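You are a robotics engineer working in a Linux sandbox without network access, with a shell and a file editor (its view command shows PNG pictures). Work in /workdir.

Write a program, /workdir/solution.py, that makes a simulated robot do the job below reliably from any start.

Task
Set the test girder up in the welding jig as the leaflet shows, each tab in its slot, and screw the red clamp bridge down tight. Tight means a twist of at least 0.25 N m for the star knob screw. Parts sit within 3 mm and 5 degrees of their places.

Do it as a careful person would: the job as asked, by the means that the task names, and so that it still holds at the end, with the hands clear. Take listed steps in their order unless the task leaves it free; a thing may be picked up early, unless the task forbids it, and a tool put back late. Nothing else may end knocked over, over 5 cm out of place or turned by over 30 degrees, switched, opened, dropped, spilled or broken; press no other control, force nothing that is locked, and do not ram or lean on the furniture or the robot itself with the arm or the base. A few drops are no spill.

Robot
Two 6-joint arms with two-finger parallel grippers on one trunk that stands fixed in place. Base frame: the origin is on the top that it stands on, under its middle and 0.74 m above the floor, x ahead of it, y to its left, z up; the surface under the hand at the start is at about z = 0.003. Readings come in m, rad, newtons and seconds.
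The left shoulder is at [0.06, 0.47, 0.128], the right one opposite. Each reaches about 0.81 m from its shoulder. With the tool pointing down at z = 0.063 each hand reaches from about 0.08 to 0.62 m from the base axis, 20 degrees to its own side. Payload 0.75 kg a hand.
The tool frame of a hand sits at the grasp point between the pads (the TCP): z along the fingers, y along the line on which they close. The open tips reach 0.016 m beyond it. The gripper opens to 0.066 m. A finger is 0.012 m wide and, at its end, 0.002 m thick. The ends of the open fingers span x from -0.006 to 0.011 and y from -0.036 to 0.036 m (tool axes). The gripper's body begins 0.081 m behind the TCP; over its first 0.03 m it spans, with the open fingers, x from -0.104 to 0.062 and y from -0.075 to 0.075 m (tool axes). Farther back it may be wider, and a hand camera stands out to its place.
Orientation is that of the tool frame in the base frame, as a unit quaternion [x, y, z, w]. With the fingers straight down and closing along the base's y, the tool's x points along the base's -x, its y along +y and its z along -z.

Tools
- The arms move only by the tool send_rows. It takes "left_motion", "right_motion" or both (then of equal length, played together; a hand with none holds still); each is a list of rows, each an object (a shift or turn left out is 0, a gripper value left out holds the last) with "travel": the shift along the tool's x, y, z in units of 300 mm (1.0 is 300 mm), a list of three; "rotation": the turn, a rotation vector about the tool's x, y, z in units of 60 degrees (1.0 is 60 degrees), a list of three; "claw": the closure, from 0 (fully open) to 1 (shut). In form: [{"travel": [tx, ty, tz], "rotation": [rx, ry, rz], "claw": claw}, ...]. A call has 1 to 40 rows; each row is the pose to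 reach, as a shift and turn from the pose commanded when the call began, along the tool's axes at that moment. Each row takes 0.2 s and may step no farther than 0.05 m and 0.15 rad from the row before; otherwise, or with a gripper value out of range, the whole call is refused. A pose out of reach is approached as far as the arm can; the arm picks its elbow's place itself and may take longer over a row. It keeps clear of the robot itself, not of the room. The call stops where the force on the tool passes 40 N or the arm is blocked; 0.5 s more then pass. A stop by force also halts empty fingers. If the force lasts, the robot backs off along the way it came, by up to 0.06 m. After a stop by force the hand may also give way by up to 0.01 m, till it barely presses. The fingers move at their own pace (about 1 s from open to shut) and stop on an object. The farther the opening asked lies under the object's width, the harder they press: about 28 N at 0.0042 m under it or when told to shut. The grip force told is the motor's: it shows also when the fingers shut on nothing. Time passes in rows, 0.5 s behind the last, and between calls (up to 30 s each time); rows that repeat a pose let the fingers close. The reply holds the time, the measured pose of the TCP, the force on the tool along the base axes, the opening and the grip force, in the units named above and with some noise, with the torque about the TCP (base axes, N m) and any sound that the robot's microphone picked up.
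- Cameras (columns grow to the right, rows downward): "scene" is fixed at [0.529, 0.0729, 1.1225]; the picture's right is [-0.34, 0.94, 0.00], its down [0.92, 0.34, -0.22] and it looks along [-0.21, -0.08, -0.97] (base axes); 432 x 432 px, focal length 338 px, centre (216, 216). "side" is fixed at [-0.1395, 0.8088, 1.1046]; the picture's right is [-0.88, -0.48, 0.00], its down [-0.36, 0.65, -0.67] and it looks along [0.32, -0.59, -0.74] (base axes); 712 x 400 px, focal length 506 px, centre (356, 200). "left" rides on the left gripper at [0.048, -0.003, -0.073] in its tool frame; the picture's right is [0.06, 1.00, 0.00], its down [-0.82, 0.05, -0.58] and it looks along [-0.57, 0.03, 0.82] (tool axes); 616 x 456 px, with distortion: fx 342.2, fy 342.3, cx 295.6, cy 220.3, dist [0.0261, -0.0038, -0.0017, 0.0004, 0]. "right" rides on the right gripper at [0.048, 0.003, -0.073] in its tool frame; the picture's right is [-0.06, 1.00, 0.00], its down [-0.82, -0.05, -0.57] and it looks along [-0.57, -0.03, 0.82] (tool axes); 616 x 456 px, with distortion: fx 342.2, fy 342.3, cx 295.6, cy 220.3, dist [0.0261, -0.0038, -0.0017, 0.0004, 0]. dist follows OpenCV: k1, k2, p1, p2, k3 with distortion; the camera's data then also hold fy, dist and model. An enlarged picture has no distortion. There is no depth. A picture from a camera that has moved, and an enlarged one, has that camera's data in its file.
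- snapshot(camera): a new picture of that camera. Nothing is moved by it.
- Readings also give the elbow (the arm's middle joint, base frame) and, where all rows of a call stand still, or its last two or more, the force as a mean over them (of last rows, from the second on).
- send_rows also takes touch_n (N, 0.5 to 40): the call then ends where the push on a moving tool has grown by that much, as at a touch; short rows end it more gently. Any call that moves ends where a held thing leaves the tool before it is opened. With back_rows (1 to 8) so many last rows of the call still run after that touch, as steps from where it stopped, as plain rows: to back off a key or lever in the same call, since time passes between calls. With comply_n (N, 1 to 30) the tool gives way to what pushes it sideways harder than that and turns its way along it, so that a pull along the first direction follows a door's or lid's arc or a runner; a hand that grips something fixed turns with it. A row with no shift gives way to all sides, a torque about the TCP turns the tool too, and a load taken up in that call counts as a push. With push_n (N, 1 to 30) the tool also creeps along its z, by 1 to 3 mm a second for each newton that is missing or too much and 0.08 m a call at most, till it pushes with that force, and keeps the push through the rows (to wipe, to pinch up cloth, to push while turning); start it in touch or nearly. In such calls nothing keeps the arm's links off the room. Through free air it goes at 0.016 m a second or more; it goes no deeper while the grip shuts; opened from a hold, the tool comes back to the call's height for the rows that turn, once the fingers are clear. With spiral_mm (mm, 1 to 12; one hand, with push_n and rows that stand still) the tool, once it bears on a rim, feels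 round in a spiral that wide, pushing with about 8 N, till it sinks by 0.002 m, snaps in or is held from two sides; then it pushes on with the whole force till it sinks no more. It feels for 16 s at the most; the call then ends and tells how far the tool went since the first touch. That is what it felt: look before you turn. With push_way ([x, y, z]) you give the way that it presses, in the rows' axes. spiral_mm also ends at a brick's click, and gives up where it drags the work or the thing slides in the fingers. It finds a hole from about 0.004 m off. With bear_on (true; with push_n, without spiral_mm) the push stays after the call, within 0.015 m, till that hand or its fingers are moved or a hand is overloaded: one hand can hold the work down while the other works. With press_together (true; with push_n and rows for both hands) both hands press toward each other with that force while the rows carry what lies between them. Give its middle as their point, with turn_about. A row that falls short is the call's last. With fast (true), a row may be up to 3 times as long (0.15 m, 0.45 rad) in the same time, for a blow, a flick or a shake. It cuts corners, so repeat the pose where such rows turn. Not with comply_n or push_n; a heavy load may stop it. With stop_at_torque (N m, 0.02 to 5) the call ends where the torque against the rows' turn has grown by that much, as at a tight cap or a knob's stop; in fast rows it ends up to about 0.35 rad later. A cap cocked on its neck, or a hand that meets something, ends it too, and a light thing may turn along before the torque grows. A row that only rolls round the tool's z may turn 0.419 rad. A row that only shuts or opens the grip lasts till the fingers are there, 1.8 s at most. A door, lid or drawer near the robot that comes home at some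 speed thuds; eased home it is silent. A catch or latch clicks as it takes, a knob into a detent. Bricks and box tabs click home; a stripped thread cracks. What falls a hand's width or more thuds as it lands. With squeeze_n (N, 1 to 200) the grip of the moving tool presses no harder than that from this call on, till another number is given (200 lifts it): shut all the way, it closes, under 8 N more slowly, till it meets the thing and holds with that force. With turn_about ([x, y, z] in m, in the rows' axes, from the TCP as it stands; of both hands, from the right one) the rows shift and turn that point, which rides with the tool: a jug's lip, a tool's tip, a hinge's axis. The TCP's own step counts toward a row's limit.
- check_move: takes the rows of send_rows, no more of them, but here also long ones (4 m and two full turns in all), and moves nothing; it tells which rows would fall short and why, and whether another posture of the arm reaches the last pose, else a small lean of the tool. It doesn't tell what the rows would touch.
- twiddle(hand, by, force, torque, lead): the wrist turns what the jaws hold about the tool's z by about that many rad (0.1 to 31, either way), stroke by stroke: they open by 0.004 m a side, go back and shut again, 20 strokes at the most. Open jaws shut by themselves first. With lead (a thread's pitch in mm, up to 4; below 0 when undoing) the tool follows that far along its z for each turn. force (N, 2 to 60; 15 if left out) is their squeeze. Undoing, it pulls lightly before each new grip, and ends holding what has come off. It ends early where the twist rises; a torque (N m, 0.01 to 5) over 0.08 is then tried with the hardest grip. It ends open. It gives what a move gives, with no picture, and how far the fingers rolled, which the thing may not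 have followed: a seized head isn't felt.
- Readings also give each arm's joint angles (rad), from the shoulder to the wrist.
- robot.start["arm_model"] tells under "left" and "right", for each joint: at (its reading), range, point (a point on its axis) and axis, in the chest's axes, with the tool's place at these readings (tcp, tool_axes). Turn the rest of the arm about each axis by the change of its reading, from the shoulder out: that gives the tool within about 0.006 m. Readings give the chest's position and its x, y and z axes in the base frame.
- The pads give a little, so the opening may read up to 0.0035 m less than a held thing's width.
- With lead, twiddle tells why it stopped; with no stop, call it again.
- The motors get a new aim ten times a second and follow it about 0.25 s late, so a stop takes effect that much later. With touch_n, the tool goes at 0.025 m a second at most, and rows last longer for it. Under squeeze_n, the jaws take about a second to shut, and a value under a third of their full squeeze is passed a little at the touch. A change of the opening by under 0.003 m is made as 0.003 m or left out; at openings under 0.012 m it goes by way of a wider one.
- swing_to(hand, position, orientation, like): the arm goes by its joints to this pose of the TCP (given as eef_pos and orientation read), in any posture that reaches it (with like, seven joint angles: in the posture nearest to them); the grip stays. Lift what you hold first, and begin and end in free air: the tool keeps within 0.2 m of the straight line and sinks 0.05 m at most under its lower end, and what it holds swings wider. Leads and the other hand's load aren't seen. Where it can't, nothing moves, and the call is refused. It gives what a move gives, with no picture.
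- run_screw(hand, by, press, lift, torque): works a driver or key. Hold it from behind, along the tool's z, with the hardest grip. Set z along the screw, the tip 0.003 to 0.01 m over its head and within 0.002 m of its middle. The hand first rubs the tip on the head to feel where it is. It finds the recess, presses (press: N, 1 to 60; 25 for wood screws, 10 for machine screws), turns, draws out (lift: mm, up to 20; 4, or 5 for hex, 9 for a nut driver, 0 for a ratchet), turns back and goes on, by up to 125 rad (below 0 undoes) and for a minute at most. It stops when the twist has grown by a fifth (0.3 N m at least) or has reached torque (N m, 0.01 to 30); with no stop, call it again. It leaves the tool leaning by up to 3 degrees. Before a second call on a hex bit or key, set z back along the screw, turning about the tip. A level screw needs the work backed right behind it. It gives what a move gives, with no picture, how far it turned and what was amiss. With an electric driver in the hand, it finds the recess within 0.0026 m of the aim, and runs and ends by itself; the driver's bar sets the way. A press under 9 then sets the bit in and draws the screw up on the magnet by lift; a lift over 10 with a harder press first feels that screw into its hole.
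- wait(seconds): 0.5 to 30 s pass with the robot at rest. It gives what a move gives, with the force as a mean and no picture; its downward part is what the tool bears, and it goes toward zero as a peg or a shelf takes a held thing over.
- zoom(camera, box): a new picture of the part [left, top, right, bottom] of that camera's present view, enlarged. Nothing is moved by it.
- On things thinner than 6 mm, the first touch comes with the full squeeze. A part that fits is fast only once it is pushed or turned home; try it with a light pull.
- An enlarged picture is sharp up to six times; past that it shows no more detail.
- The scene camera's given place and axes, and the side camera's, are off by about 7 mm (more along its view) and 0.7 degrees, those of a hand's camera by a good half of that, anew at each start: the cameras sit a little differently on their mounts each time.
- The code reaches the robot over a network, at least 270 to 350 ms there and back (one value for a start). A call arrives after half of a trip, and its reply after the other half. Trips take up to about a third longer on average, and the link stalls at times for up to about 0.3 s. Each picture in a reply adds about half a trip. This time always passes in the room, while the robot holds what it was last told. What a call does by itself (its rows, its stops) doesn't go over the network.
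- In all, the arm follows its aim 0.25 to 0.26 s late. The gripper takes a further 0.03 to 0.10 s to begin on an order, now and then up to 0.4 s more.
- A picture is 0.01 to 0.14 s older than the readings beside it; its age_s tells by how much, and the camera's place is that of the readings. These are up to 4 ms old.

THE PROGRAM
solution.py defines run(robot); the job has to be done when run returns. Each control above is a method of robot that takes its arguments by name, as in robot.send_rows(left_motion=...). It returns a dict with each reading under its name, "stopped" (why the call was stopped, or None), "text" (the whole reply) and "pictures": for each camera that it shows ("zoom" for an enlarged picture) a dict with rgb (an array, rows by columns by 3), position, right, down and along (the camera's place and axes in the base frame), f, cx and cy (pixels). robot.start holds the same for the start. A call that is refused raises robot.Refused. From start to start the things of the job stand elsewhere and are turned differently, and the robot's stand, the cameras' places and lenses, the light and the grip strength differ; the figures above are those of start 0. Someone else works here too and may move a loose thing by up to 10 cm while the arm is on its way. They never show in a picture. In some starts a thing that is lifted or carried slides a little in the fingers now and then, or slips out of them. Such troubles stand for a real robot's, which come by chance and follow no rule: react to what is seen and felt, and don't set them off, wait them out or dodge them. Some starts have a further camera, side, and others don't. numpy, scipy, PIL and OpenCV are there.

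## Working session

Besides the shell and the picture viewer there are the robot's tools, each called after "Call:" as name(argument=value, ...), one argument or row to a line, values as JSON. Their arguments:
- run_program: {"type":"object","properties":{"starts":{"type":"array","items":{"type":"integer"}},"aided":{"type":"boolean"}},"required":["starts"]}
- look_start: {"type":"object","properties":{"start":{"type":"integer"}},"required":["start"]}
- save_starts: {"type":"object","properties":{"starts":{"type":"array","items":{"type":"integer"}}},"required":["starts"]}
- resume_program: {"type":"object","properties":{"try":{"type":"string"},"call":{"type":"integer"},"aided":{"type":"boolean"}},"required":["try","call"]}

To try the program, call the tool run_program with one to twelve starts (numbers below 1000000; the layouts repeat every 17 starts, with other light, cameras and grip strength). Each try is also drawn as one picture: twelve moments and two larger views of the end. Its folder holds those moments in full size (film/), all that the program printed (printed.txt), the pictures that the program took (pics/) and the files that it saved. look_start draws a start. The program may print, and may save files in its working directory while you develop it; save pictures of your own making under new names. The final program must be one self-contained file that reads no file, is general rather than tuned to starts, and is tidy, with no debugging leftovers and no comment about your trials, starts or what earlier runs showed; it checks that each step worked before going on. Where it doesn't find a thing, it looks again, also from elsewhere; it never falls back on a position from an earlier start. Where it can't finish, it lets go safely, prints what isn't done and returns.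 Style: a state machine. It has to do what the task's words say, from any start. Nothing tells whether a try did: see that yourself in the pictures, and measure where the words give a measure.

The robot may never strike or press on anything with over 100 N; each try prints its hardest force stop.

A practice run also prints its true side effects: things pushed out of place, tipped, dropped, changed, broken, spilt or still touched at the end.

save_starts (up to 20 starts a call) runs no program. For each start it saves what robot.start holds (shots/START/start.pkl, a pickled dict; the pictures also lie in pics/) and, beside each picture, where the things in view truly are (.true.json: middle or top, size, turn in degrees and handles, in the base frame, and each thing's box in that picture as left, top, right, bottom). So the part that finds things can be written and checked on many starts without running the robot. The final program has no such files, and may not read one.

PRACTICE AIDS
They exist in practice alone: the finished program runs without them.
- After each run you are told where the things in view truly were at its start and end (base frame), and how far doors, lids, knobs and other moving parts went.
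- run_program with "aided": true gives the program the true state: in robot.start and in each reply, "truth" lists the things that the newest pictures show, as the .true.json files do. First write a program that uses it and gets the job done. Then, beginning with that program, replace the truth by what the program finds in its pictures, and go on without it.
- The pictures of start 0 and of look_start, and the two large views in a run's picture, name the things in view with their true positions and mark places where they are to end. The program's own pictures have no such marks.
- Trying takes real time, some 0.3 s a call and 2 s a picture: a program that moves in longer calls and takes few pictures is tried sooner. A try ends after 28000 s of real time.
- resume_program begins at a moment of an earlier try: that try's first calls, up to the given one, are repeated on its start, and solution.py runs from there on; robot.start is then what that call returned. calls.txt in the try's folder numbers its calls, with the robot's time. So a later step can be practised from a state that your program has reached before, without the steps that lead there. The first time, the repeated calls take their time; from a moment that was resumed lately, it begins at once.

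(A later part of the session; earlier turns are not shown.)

```bash
cd /workdir; wc -l src/*.py; cat src/a_geom.py src/b_shape.py
```

```text
   166 src/a_geom.py
   200 src/b_shape.py
   269 src/c_models.py
   424 src/d_vision.py
   289 src/e_arm.py
   292 src/f_world.py
   320 src/g_plan.py
   190 src/h_crew.py
   308 src/i_job.py
  2458 total
import contextlib
import itertools
import math

import cv2
import numpy as np
from scipy.sparse.csgraph import dijkstra
from scipy.spatial import ConvexHull
from scipy.spatial.transform import Rotation

MM = 1e-3
DEG = math.pi / 180
X, Y, Z = np.eye(3)
HANDS = ("left", "right")


class Trouble(Exception):
    """A step did not work; the message says what was noticed."""


# ---------------------------------------------------------------- poses

def rot(vector):
    return cv2.Rodrigues(np.array(vector, float))[0]


def rotvec(matrix):
    return Rotation.from_matrix(matrix).as_rotvec()


def pose(place=(0, 0, 0), turn=None):
    out = np.eye(4)
    out[:3, 3] = place
    if turn is not None:
        out[:3, :3] = turn
    return out


def yawed(place, yaw):
    return pose(place, rot(Z * yaw))


def inv(t):
    return pose(-t[:3, :3].T @ t[:3, 3], t[:3, :3].T)


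def apply(t, points):
    return np.asarray(points) @ t[:3, :3].T + t[:3, 3]


def shifted(t, shift):
    return pose(t[:3, 3] + shift, t[:3, :3])


def nudged(t, step, pivot=None):
    """The pose turned by step[3:] about the pivot (its origin by default) and shifted by step[:3]."""
    pivot = t[:3, 3] if pivot is None else pivot
    turn = rot(step[3:])
    return pose(pivot + step[:3] + turn @ (t[:3, 3] - pivot), turn @ t[:3, :3])


def gap(a, b):
    """The step that nudges pose a to pose b."""
    return np.r_[b[:3, 3] - a[:3, 3], rotvec(b[:3, :3] @ a[:3, :3].T)]


def blend(a, b, share):
    return nudged(a, gap(a, b) * share)


def norm(v):
    return float(np.linalg.norm(v))


def unit(v):
    return np.asarray(v, float) / max(norm(v), 1e-12)


def units(v):
    return v / np.maximum(np.linalg.norm(v, axis=-1, keepdims=True), 1e-12)


def angle(a, b):
    return math.atan2(norm(np.cross(a, b)), float(np.dot(a, b)))


def turn_between(a, b):
    axis = np.cross(a, b)
    if norm(axis) < 1e-9 and np.dot(a, b) < 0:
        axis = np.cross(a, X if abs(unit(a)[0]) < 0.9 else Y)
    return rot(unit(axis) * angle(a, b))


def axes_from(y, z):
    z = unit(z)
    x = unit(np.cross(y, z))
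    return np.column_stack([x, np.cross(z, x), z])


def wrap(a):
    return (a + math.pi) % (2 * math.pi) - math.pi


# ---------------------------------------------------------------- arm kinematics

class Chain:
    """The six joints of one arm: waist, shoulder, elbow, forearm roll, wrist pitch, wrist roll."""

    def __init__(self, model, chest):
        live = [i for i, axis in enumerate(model["axis"]) if any(axis)]
        points = np.array(model["point"])[live] + chest
        self.live = live
        self.range = np.array(model["range"])[live]
        self.mirror = np.where([1, 0, 0, 1, 0, 1], np.sign(model["axis"][0][2]), 1.0)
        self.shoulder = points[1]
        upper = points[2] - points[1]
        self.upper = norm(upper)
        self.crook = angle(upper, Z) * np.sign(upper @ np.cross(model["axis"][1], Z)) - model["at"][1]
        self.fore = norm(points[4] - points[2])
        self.hand = norm(np.array(model["tcp"]) + chest - points[4])

    def joints(self, reading):
        return np.array(reading)[self.live] * self.mirror

    def frames(self, q):
        """The tool's pose, and a point and the axis of each joint."""
        waist = rot(Z * q[0])
        elbow = self.shoulder + waist @ rot(Y * (q[1] + self.crook)) @ Z * self.upper
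        fore = waist @ rot(Y * (q[1] + q[2]))
        wrist = elbow + fore[:, 2] * self.fore
        rolled = fore @ rot(Z * q[3])
        tool = rolled @ rot(Y * q[4]) @ rot(Z * q[5])
        points = np.array([self.shoulder, self.shoulder, elbow, wrist, wrist, wrist])
        axes = np.array([Z, waist[:, 1], waist[:, 1], fore[:, 2], rolled[:, 1], tool[:, 2]])
        return pose(wrist + tool[:, 2] * self.hand, tool), points, axes

    def forward(self, q):
        return self.frames(q)[0]

    def jacobian(self, q):
        tool, points, axes = self.frames(q)
        return np.vstack([np.cross(axes, tool[:3, 3] - points).T, axes.T])

    def inverse(self, tool, near=None):
        """The joints for a tool pose, elbow up and wrist as in `near`; None where it is out of reach."""
        arm = tool[:3, 3] - tool[:3, 2] * self.hand - self.shoulder
        out, reach = math.hypot(arm[0], arm[1]), norm(arm)
        bend = (reach ** 2 - self.upper ** 2 - self.fore ** 2) / (2 * self.upper * self.fore)
        if abs(bend) >= 1:
            return None
        bend = math.acos(bend)
        lean = math.atan2(out, arm[2]) - math.atan2(self.fore * math.sin(bend), self.upper + self.fore * math.cos(bend))
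        waist = math.atan2(arm[1], arm[0])
        w = (rot(Z * waist) @ rot(Y * (lean + bend))).T @ tool[:3, :3]
        pitch = math.atan2(math.hypot(w[0, 2], w[1, 2]), w[2, 2])
        roll, spin = math.atan2(w[1, 2], w[0, 2]), math.atan2(w[2, 1], -w[2, 0])
        arm_joints = [waist, lean - self.crook, bend + self.crook]
        plain = np.array(arm_joints + [roll, pitch, spin])
        flipped = np.array(arm_joints + [wrap(roll + math.pi), -pitch, wrap(spin + math.pi)])
        if near is None or norm(plain - near) <= norm(flipped - near):
            return plain
        return flipped


def read_pose(reply, hand):
    return pose(reply[hand + "_eef_pos"], Rotation.from_quat(reply[hand + "_orientation"]).as_matrix())
from a_geom import *  # dev

# ---------------------------------------------------------------- shapes

PLAIN, YELLOW, GREEN, RED, BLACK, WOOD = range(6)


class Shape:
    """Convex solids, which hide and collide, and sampled edges, which are matched to pictures.

    Sizes are given in millimetres and kept in metres.
    """

    def __init__(self, paint=PLAIN, pitch=2.5):
        self.paint, self.pitch = paint, pitch
        self.solids, self.corners, self.samples, self.flanks, self.filling = [], [], [], [], []

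    def solid(self, corners, paint=None):
        corners = np.array(corners, float) * MM
        if paint is None:
            self.filling += [corners.mean(0) + (corner - corners.mean(0)) * k for corner in corners for k in (0.4, 0.7)]
        planes = np.unique(ConvexHull(corners).equations.round(7), axis=0)
        self.solids.append(planes)
        self.corners.append(corners)

    def add(self, points, tangent, face_a, face_b, inward, paint, weight):
        paint = self.paint if paint is None else paint
        parts = np.broadcast_arrays(np.array(points) * MM, tangent, face_a, face_b, inward)
        self.samples.append(np.hstack([*parts, np.tile([paint, weight], (len(points), 1))]))

    def edge(self, a, b, face_a, face_b, inward=None, paint=None, weight=1.0):
        a, b = np.array(a, float), np.array(b, float)
        count = max(2, round(norm(b - a) / self.pitch))
        share = (np.arange(count) + 0.5) / count
        inward = -unit(np.add(face_a, face_b)) if inward is None else inward
        self.add(a + share[:, None] * (b - a), unit(b - a), face_a, face_b, inward, paint, weight)

    def prism(self, outline, axis, low, high, paint=None, weight=1.0):
        """The edges of an anticlockwise outline drawn out along an axis."""
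        u, v, w = np.roll(np.eye(3), -axis - 1, axis=0)
        ring = [p[0] * u + p[1] * v for p in outline]
        faces = [unit(np.cross(b - a, w)) for a, b in zip(ring, ring[1:] + ring[:1])]
        for i, a in enumerate(ring):
            b = ring[(i + 1) % len(ring)]
            for level, cap in ((low, -w), (high, w)):
                self.edge(a + level * w, b + level * w, faces[i], cap, None, paint, weight)
            self.edge(a + low * w, a + high * w, faces[i], faces[i - 1], None, paint, weight)

    def box(self, xs, ys, zs, paint=None, weight=1.0):
        self.solid([(x, y, z) for x in xs for y in ys for z in zs])
        if weight:
            self.prism([(xs[0], ys[0]), (xs[1], ys[0]), (xs[1], ys[1]), (xs[0], ys[1])], 2, *zs, paint, weight)

    def slot(self, x, y, z, width, length, face=Z):
        ring = np.array([(x + i * width / 2, y + j * length / 2, z) for i, j in ((-1, -1), (1, -1), (1, 1), (-1, 1))])
        for a, b in zip(ring, np.roll(ring, -1, axis=0)):
            self.edge(a, b, face, face, unit(np.cross(Z, b - a)), PLAIN)

    def round(self, radius):
        count = max(12, round(2 * math.pi * radius / self.pitch))
        t = np.arange(count) * 2 * math.pi / count
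        return np.column_stack([np.cos(t), np.sin(t), 0 * t])

    def mark(self, centre, radius, paint=PLAIN, inside=True, face=Z, weight=1.0):
        """A circle on a flat face, with the paint inside or outside it."""
        out = self.round(radius)
        self.add(centre + out * radius, np.cross(Z, out), face, face, -out if inside else out, paint, weight)

    def lathe(self, profile, at=(0, 0), paint=None, weight=1.0):
        """A convex turned piece from (radius, z) pairs that run upward."""
        base = np.array([at[0], at[1], 0.0])
        t = np.arange(12) * math.pi / 6
        self.solid([base + (r * math.cos(a), r * math.sin(a), z) for r, z in profile for a in t], paint)
        if not weight:
            return
        slopes = [(0, -1)] + [unit((b[1] - a[1], a[0] - b[0])) for a, b in zip(profile, profile[1:])] + [(0, 1)]
        for (radius, z), below, above in zip(profile, slopes, slopes[1:]):
            out = self.round(radius)
            a, b = out * below[0] + Z * below[1], out * above[0] + Z * above[1]
            self.add(base + out * radius + Z * z, np.cross(Z, out), a, b, -units(a + b), paint, weight)
        for (r0, z0), (r1, z1) in zip(profile, profile[1:]):
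            if r0 == r1:
                self.flanks.append((base * MM, r0 * MM, z0 * MM, z1 * MM, self.paint if paint is None else paint, weight))

    def done(self, grain=5):
        """Finish the shape; `cloud` covers its solids with points about a grain apart."""
        cloud = []
        for corners in self.corners:
            for a, b, c in corners[ConvexHull(corners).simplices]:
                n = int(max(norm(b - a), norm(c - b), norm(a - c)) / (grain * MM)) + 1
                i, j = np.tril_indices(n + 1)
                cloud.append(a + np.outer(i - j, b - a) / n + np.outer(j, c - a) / n)
        cloud = np.vstack(cloud)
        thinned = cloud[np.unique(np.rint(cloud / (grain * MM)), axis=0, return_index=True)[1]]
        self.cloud = np.vstack([thinned] + self.corners)
        self.samples = np.vstack(self.samples) if self.samples else np.zeros((0, 17))
        self.planes = np.vstack(self.solids)
        self.starts = np.cumsum([0] + [len(s) for s in self.solids[:-1]])
        self.hull = np.vstack(self.corners)
        self.middle = (self.hull.min(0) + self.hull.max(0)) / 2
        self.half = np.ptp(self.hull, axis=0) / 2
        self.radius = np.linalg.norm(self.hull - self.middle, axis=1).max()
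        return self

    def outline(self, eye):
        """Edge samples facing an eye given in the shape's frame: point, tangent, inward, paint, weight."""
        s = self.samples
        ray = units(eye - s[:, :3])
        a, b = (ray * s[:, 6:9]).sum(1), (ray * s[:, 9:12]).sum(1)
        marking = (s[:, 6:9] * s[:, 9:12]).sum(1) > 0.999
        crease = (a > 0) & (b > 0) & ~marking
        keep = np.where(marking, a > 0.2, np.where(crease, np.minimum(a, b) > 0.15, np.maximum(a, b) > 0))
        rows = [np.column_stack([s[:, :6], s[:, 12:15], np.where(crease, PLAIN, s[:, 15]),
                                 s[:, 16] * np.where(crease, 0.05 if self.paint == BLACK else 0.6, 1.0)])[keep]]
        for base, radius, low, high, paint, weight in self.flanks:
            toward = (eye - base) * (1, 1, 0)
            if norm(toward) < radius * 1.2:
                continue
            count = max(2, round((high - low) / MM / self.pitch))
            levels = low + (np.arange(count) + 0.5) / count * (high - low)
            for side in (-1, 1):
                out = rot(Z * side * math.acos(radius / norm(toward))) @ unit(toward)
                rows.append(np.column_stack([base + out * radius + levels[:, None] * Z,
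                                             np.tile(np.r_[Z, -out, paint, weight], (count, 1))]))
        return np.vstack(rows)

    def hides(self, eye, points, grown=-0.25 * MM):
        """Which of the points lie behind a solid, seen from the eye (both in the shape's frame)."""
        start = self.planes[:, :3] @ eye + self.planes[:, 3] - grown
        slope = (points - eye) @ self.planes[:, :3].T
        t = -start / np.where(np.abs(slope) < 1e-12, 1e-12, slope)
        enter = np.maximum.reduceat(np.where(slope < 0, t, -np.inf), self.starts, axis=1)
        leave = np.minimum.reduceat(np.where(slope >= 0, t, np.inf), self.starts, axis=1)
        return (np.maximum(enter, 0) < np.minimum(leave, 1)).any(1)

    def distance(self, points, most):
        """About how far the nearest of the points is from a solid, up to `most`; below zero inside."""
        points = points[(np.abs(points - self.middle) < self.half + most).all(1)]
        if not len(points):
            return most
        beyond = points @ self.planes[:, :3].T + self.planes[:, 3]
        return min(most, float(np.maximum.reduceat(beyond, self.starts, axis=1).min()))


class Body:
    """A shape at a pose in the base frame."""

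    def __init__(self, shape, at, name=""):
        self.shape, self.pose, self.name = shape, at, name

    @property
    def place(self):
        return self.pose[:3, 3]

    @property
    def middle(self):
        return apply(self.pose, self.shape.middle)

    def hides(self, eye, points, grown=-0.25 * MM):
        rays = units(points - eye)
        away = self.middle - eye
        near = np.linalg.norm(np.cross(rays, away), axis=1) < self.shape.radius + abs(grown)
        out = np.zeros(len(points), bool)
        if near.any():
            back = inv(self.pose)
            out[near] = self.shape.hides(apply(back, eye), apply(back, points[near]), grown)
        return out

    @property
    def bottom(self):
        return float((self.shape.hull @ self.pose[2, :3]).min() + self.pose[2, 3])

    @property
    def toes(self):
        """Its lowest corners, in its own frame."""
        return self.shape.hull[apply(self.pose, self.shape.hull)[:, 2] < self.bottom + 0.5 * MM]

    def distance(self, other, most):
        """About how far the two bodies are apart, up to `most`."""
        if norm(self.middle - other.middle) > self.shape.radius + other.shape.radius + most:
            return most
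        across = inv(self.pose) @ other.pose
        if (np.abs(apply(across, other.shape.middle) - self.shape.middle)
                > self.shape.half + np.abs(across[:3, :3]) @ other.shape.half + most).any():
            return most
        small, large = sorted((self, other), key=lambda body: body.shape.radius)
        across = inv(large.pose) @ small.pose
        most = large.shape.distance(apply(across, small.shape.cloud), most)
        return small.shape.distance(apply(inv(across), large.shape.cloud), most)


def room(movers, obstacles, most):
    """The least distance of some bodies from the obstacles and from the table, up to `most`."""
    places = np.array([body.middle for body in obstacles]).reshape(-1, 3)
    sizes = np.array([body.shape.radius for body in obstacles])
    for mover in movers:
        most = min(most, mover.bottom)
        for i in np.flatnonzero(np.linalg.norm(places - mover.middle, axis=1) < sizes + mover.shape.radius + most):
            most = mover.distance(obstacles[i], most)
    return most
```

```bash
cd /workdir; cat src/c_models.py
```

```text
from b_shape import *  # dev

# ---------------------------------------------------------------- the fixtures and the robot

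JIG_TOP = 30 * MM
DISC_HOLES = [(0, 125), (50, 75), (-50, 75), (50, -75), (-50, -75), (0, -125)]
STUD_HOLE = (50, -125)
INSERTS = [(50, 0), (-50, 0)]
JIG_HOLES = [(x, y) for x in (-50, 0, 50) for y in range(-125, 126, 50)]
BLOCK_HOLES = [(x, y, 26) for x in (-151.7, -76.7) for y in (0, -75, -150)] + [(0, 0, 46)]
SCREW_HOLES = [(0, -75, 46), (0, -150, 46)]


def at(x=0, y=0, z=0, turn=None):
    """A pose from a place in millimetres."""
    return pose(np.array([x, y, z], float) * MM, turn)


def jig_shape():
    s = Shape()
    s.box((-85, 85), (-160, 160), (-30, 0), weight=0)
    s.box((-30, 30), (-178, 178), (-30, -20), weight=0)
    s.slot(0, 0, 0, 170, 320)
    for hole in JIG_HOLES:
        paint = YELLOW if hole in DISC_HOLES else GREEN if hole == STUD_HOLE else PLAIN
        if paint:
            s.mark((*hole, 0.2), 13.05, paint)
            s.mark((*hole, 0.2), 8.1, paint, False)
        else:
            s.mark((*hole, 0), 7.85, weight=0.5)
    for hole in INSERTS:
        s.mark((*hole, 0.2), 9.05, YELLOW)
        s.mark((*hole, 0.2), 5, YELLOW, False)
    return s.done(8)


def rack_shape():
    s = Shape(PLAIN, 4)
    s.box((-36.5, 265.5), (-135.7, 135.7), (0, 4.5), WOOD, 1.5)
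    for side in (-1, 1):
        s.box((-31, 120), sorted((side * 64.5, side * 76)), (4.5, 20), weight=0.3)
        s.box(sorted((159 + side * 3, 159 + side * 8.8)), (-91.6, 91.6), (4.5, 14.2), weight=0.3)
        for y in range(-113, 113, 45):
            wider = 0.5 * (y < -50)
            s.box((212.3, 239.7), sorted((y + side * (3 + wider), y + side * (8.7 + wider))), (4.5, 20), weight=0.3)
        for x in (-23.5, 135.3):
            s.mark((x, side * 123.3, 5.5), 6.2, WOOD, False, weight=2)
    return s.done(8)


def block_shape():
    s = Shape(WOOD, 4)
    s.box((-185.5, -37.8), (-186.7, 36.7), (0, 26))
    s.box((-37.8, 32), (-186.7, 36.7), (0, 46))
    for hole in BLOCK_HOLES[:-1]:
        s.mark(hole, 8.3, weight=2)
    for hole in SCREW_HOLES:
        s.mark(hole, 5.2, weight=2)
    for y in (24.7, -174.6):
        s.mark((-113.7, y, 26.5), 6.3, WOOD, False)
    return s.done(8)


def leaflet_shape():
    """The tent card with its darkest pictures; the origin is the middle of its front foot."""
    s = Shape(PLAIN, 6)
    up = unit((150, 0, 261))
    face = np.cross(up, Y)
    s.solid([up * h + Y * y for h in (0, 301) for y in (-210, 210)] + [(205, y, 0) for y in (-210, 210)])
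    for corners, paint, weight in ((((-210, 0), (-210, 301), (210, 301), (210, 0)), PLAIN, 0.7),
                                   (((-188, 12), (-188, 78), (-65, 78), (-65, 12)), BLACK, 3),
                                   (((124, 202), (108, 227), (176, 249), (196, 224)), BLACK, 2),
                                   (((-12, 12), (-32, 38), (62, 66), (85, 39)), BLACK, 1)):
        ring = [Y * y + up * h for y, h in corners]
        for a, b in zip(ring, ring[1:] + ring[:1]):
            s.edge(a, b, face, face, unit(np.cross(face, b - a)), paint, weight)
    return s.done(25)


def boxes(*spans, grain=15):
    s = Shape()
    for span in spans:
        s.box(*span, weight=0)
    return s.done(grain)


def columns(*profiles):
    s = Shape()
    for profile in profiles:
        s.lathe(profile, weight=0)
    return s.done(20)


def finger_shape(side):
    """One finger, with the origin on its pad."""
    s = Shape(BLACK, 1.5)
    flip, face = np.array([1, side, 1]), unit((1, 0, -1))
    for a, b, inward in (((-0.96, -0.09, 15.82), (7, -0.05, 15.82), (0, 0, -1)),
                         ((-0.96, -0.09, 15.82), (-17.89, 4.68, -30), (1, 1, 0)),
                         ((8.92, 1.64, 15.82), (15.09, 15.04, -15), (-1, -1, 0))):
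        s.edge(a * flip, b * flip, face, face, inward * flip)
    cuts = [((-1, 8.9), (0, 1.7), 15.8), ((-12.4, 15.1), (3.1, 15), -15), ((-24, 22), (5, 36), -81)]
    for pair in zip(cuts, cuts[1:]):
        s.solid([(x, side * y, z) for xs, ys, z in pair for x in xs for y in ys])
    return s.done(4)


JIG, RACK, BLOCK, LEAFLET = jig_shape(), rack_shape(), block_shape(), leaflet_shape()
FINGERS = {side: finger_shape(side) for side in (-1, 1)}
PALM = boxes(((-30, 62), (-75, 75), (-111, -81)), ((-104, -30), (-35, 35), (-140, -81)),
             ((34, 66), (-22, 22), (-100, -74)), ((-45, 45), (-42, 42), (-225, -111)), grain=12)
FOREARM = boxes(((-30, 30), (-35, 35), (100, 300)), ((-42, 42), (-52, 52), (-40, 100)))
UPPER_ARM = boxes(((-65, 35), (-55, 55), (0, 330)))
ARM_BASE = columns([(108, 0), (108, 22)], [(72, 22), (72, 150)])
POLE = columns([(58, 0), (58, 60)], [(36, 60), (36, 650)])


# ---------------------------------------------------------------- the parts

class Grip:
    """A way to hold a part: the tool's pose in the part's frame, the width between the pads and a cost."""

    def __init__(self, tool, width, cost):
        self.tool, self.width, self.cost = tool, width, cost


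class Kind:
    """A sort of part.

    `twins` map it onto itself, `rests` are the ways it can lie on a level top (a tilt, and the turn after which
    it looks the same) and `spot` is a point in its main colour.
    """

    def __init__(self, name, shape, spot, twins, rests):
        self.name, self.shape, self.spot = name, shape, np.array(spot) * MM
        self.twins, self.round, self.grips = twins, len(twins) > 8, []
        self.rests = []
        for tilt, period in rests:
            place = -tilt @ self.spot
            place[2] = -(shape.hull @ tilt[2]).min()
            self.rests.append((pose(place, tilt), period * DEG))

    def hold(self, tips, closing, reaching, width, leans=(0,), cost=0.0, sunk=0.0):
        """Add grips with the fingertips down to the point `tips`, or `sunk` past it, leaning by so many degrees."""
        for sign in (1,) if self.round else (1, -1):
            for lean in sorted({side * lean for lean in leans for side in (1, -1)}):
                turn = axes_from(np.multiply(closing, sign), reaching) @ rot(Y * lean * DEG)
                place = np.array(tips, float) - turn @ (4, 0, 15.8 - sunk)
                if not sunk:
                    place -= unit(reaching) * 5 * abs(math.sin(lean * DEG))
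                self.grips.append(Grip(at(*place, turn), width * MM, cost + (lean / 50) ** 2))
        return self


ROUND = [yawed((0, 0, 0), k * 15 * DEG) for k in range(24)]
TWOFOLD = [np.eye(4), yawed((0, 0, 0), math.pi)]
UPRIGHT = np.eye(3)
LEANS = (0, 10, 20, 30, 40, 50, 60)


def reversible(height):
    """The twins of a plate that is the same upside down."""
    return TWOFOLD + [twin @ at(z=height, turn=rot(Y * math.pi)) for twin in TWOFOLD]


def tipped(axis, degrees):
    return rot(axis * degrees * DEG)


def disc_kind():
    s = Shape(YELLOW, 2)
    s.lathe([(20.6, 0), (21.4, 0.8), (21.4, 10.7), (18.4, 14)])
    s.lathe([(6, -20), (7.5, -18.5), (7.5, 0)], paint=PLAIN)
    s.mark((0, 0, 14), 5.85, YELLOW, False)
    rests = [(UPRIGHT, 0), (tipped(Y, 54), 360), (tipped(Y, 90), 360), (tipped(Y, 180), 0)]
    kind = Kind("stop disc", s.done(), (0, 0, 7), ROUND, rests)
    kind.hold((0, 0, 2.2), Y, -Z, 42.8, LEANS)
    return kind.hold((0, 0, 6), Y, -Z, 42.8, (75, 90, 110, 130, 150, 180), 1, sunk=4)


def stud_kind():
    s = Shape(YELLOW, 2)
    s.lathe([(6, -20), (7.5, -18.5), (7.5, 0)])
    s.lathe([(13, 0), (13, 6)])
    s.lathe([(7.9, 6), (7.9, 26)])
    s.lathe([(11.9, 26), (11.9, 42), (9.9, 44)])
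    s.mark((0, 0, 44), 7.85, GREEN)
    rests = [(UPRIGHT, 0), (tipped(Y, 92), 360), (tipped(Y, 180), 0)]
    kind = Kind("brass stud", s.done(), (0, 0, 34), ROUND, rests)
    return kind.hold((0, 0, 34), Y, -Z, 23.8, LEANS + (75, 90, 110, 130, 150, 180), sunk=5)


def flange_kind(name, slots):
    s = Shape()
    s.box((-28, 28), (-103, 103), (0, 6))
    for x, y, width, length in slots:
        s.slot(x, y, 6, width, length)
        s.slot(x, y, 0, width, length, -Z)
    kind = Kind(name, s.done(), (0, 0, 3), reversible(6), [(UPRIGHT, 180)])
    return kind.hold((0, 0, 0.7), X, -Z, 56, (0,)).hold((0, 0, 0.2), X, -Z, 56, LEANS[1:5])


def plate_shape(width, height, thick, tabs, tab, both_ends=False):
    """An upright plate across y, with the origin in the middle of the edge that it stands on."""
    s = Shape(PLAIN, 2)
    s.box((-width / 2, width / 2), (-thick / 2, thick / 2), (0, height))
    for x in tabs:
        for span in [(-5.5, 0)] + [(height, height + 5.5)] * both_ends:
            s.box((x - tab / 2, x + tab / 2), (-thick / 2, thick / 2), span, weight=0.5)
    return s.done()


def web_kind():
    shape = plate_shape(185, 60, 5, (-45, 45), 20, True)
    kind = Kind("web", shape, (0, 0, 30), reversible(60), [(UPRIGHT, 180), (tipped(X, 90), 180)])
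    kind.hold((0, 0, 42), Y, -Z, 5, LEANS[:5])
    return kind.hold((0, -2, 30), Z, Y, 60, (0,), 2)


def small_plate_kind(name, width, height, thick, tab):
    shape = plate_shape(width, height, thick, (0,), tab)
    kind = Kind(name, shape, (0, 0, height / 2), TWOFOLD, [(UPRIGHT, 180), (tipped(X, 90), 360)])
    for x in (0, -4, 4) if width < 40 else (0,):
        kind.hold((x, 0, height - 16), Y, -Z, thick, LEANS[:5], 0.3 * (width > 40) + 0.1 * bool(x))
    kind.hold((0, 0, height - 16), X, -Z, width, LEANS[:6], 0.5 * (width < 40))
    return kind.hold((0, thick / 2 - 0.5, height - 22), X, Y, width, (0, 30, 45), 2)


def bridge_kind():
    s = Shape(RED)
    s.box((-74, 74), (-12, 12), (72, 85))
    for side in (-1, 1):
        s.box(sorted((side * 64, side * 74)), (-12, 12), (0, 72))
        s.box(sorted((side * 28.7, side * 41)), (-12, 12), (67, 72), weight=0.5)
        s.mark((side * 50, 0, 85), 5.5, RED, False)
        s.mark((side * 50, 0, 72), 5.5, RED, False, -Z)
    rests = [(UPRIGHT, 180), (tipped(X, 90), 360), (tipped(X, 180), 180)]
    kind = Kind("clamp bridge", s.done(), (0, 0, 78.5), TWOFOLD, rests)
    kind.hold((0, 0, 74.5), Y, -Z, 24, LEANS)
    kind.hold((0, 0, 78.5), Y, -Z, 24, (75, 180), 2, sunk=4)
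    kind.hold((0, 0, 78.5), Z, Y, 13, (0, 20, 40), 2, sunk=8)
    kind.hold((20, 0, 74.5), Y, -Z, 24, LEANS, 2)
    return kind.hold((69, 0, 50), X, -Z, 10, (50, 60, 75, 90, 110, 135), 8, sunk=8)


def screw_kind():
    s = Shape(BLACK, 2)
    s.lathe([(3.8, -96), (4.75, -95), (4.75, 0)], paint=PLAIN, weight=0.8)
    s.lathe([(10, 0), (10, 12)])
    s.lathe([(18, 12), (19.5, 13.5), (19.5, 25.5), (17.5, 28)], weight=1.2)
    rests = [(tipped(Y, 82.4), 360), (tipped(Y, 180), 0)]
    kind = Kind("star knob screw", s.done(), (0, 0, 20), ROUND, rests)
    kind.hold((0, 0, 20), Y, -Z, 38, (0, 20, 30, 40, 50, 60, 70, 82), sunk=7)
    return kind.hold((0, 0, -20), Y, -Z, 9.5, (70, 82, 95, 110, 130), 2, sunk=4)


WEB_SLOTS = [(0, side * 45, 5.5, 20.7) for side in (-1, 1)]
END_SLOTS = [(0, side * 96, 30.8, 6.6) for side in (-1, 1)]
STIFFENER_SLOTS = [(x, y, 12.6, 5.5) for x in (15.5, -15.5) for y in (-28, 28)]

DISC, STUD, WEB, BRIDGE, SCREW = disc_kind(), stud_kind(), web_kind(), bridge_kind(), screw_kind()
BOTTOM_FLANGE = flange_kind("bottom flange", WEB_SLOTS + END_SLOTS + STIFFENER_SLOTS)
TOP_FLANGE = flange_kind("top flange", WEB_SLOTS)
STIFFENER = small_plate_kind("stiffener", 24, 59, 5, 12)
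END_PLATE = small_plate_kind("end plate", 56, 60, 6, 30)

ALONG = tipped(Z, 90)
RACK_PLACES = ([(BOTTOM_FLANGE, at(0, 0, 20)), (TOP_FLANGE, at(89.5, 0, 20)), (WEB, at(159, 0, 10, ALONG))]
               + [(END_PLATE if y < -50 else STIFFENER, at(226, y, 10)) for y in range(-113, 113, 45)])
```

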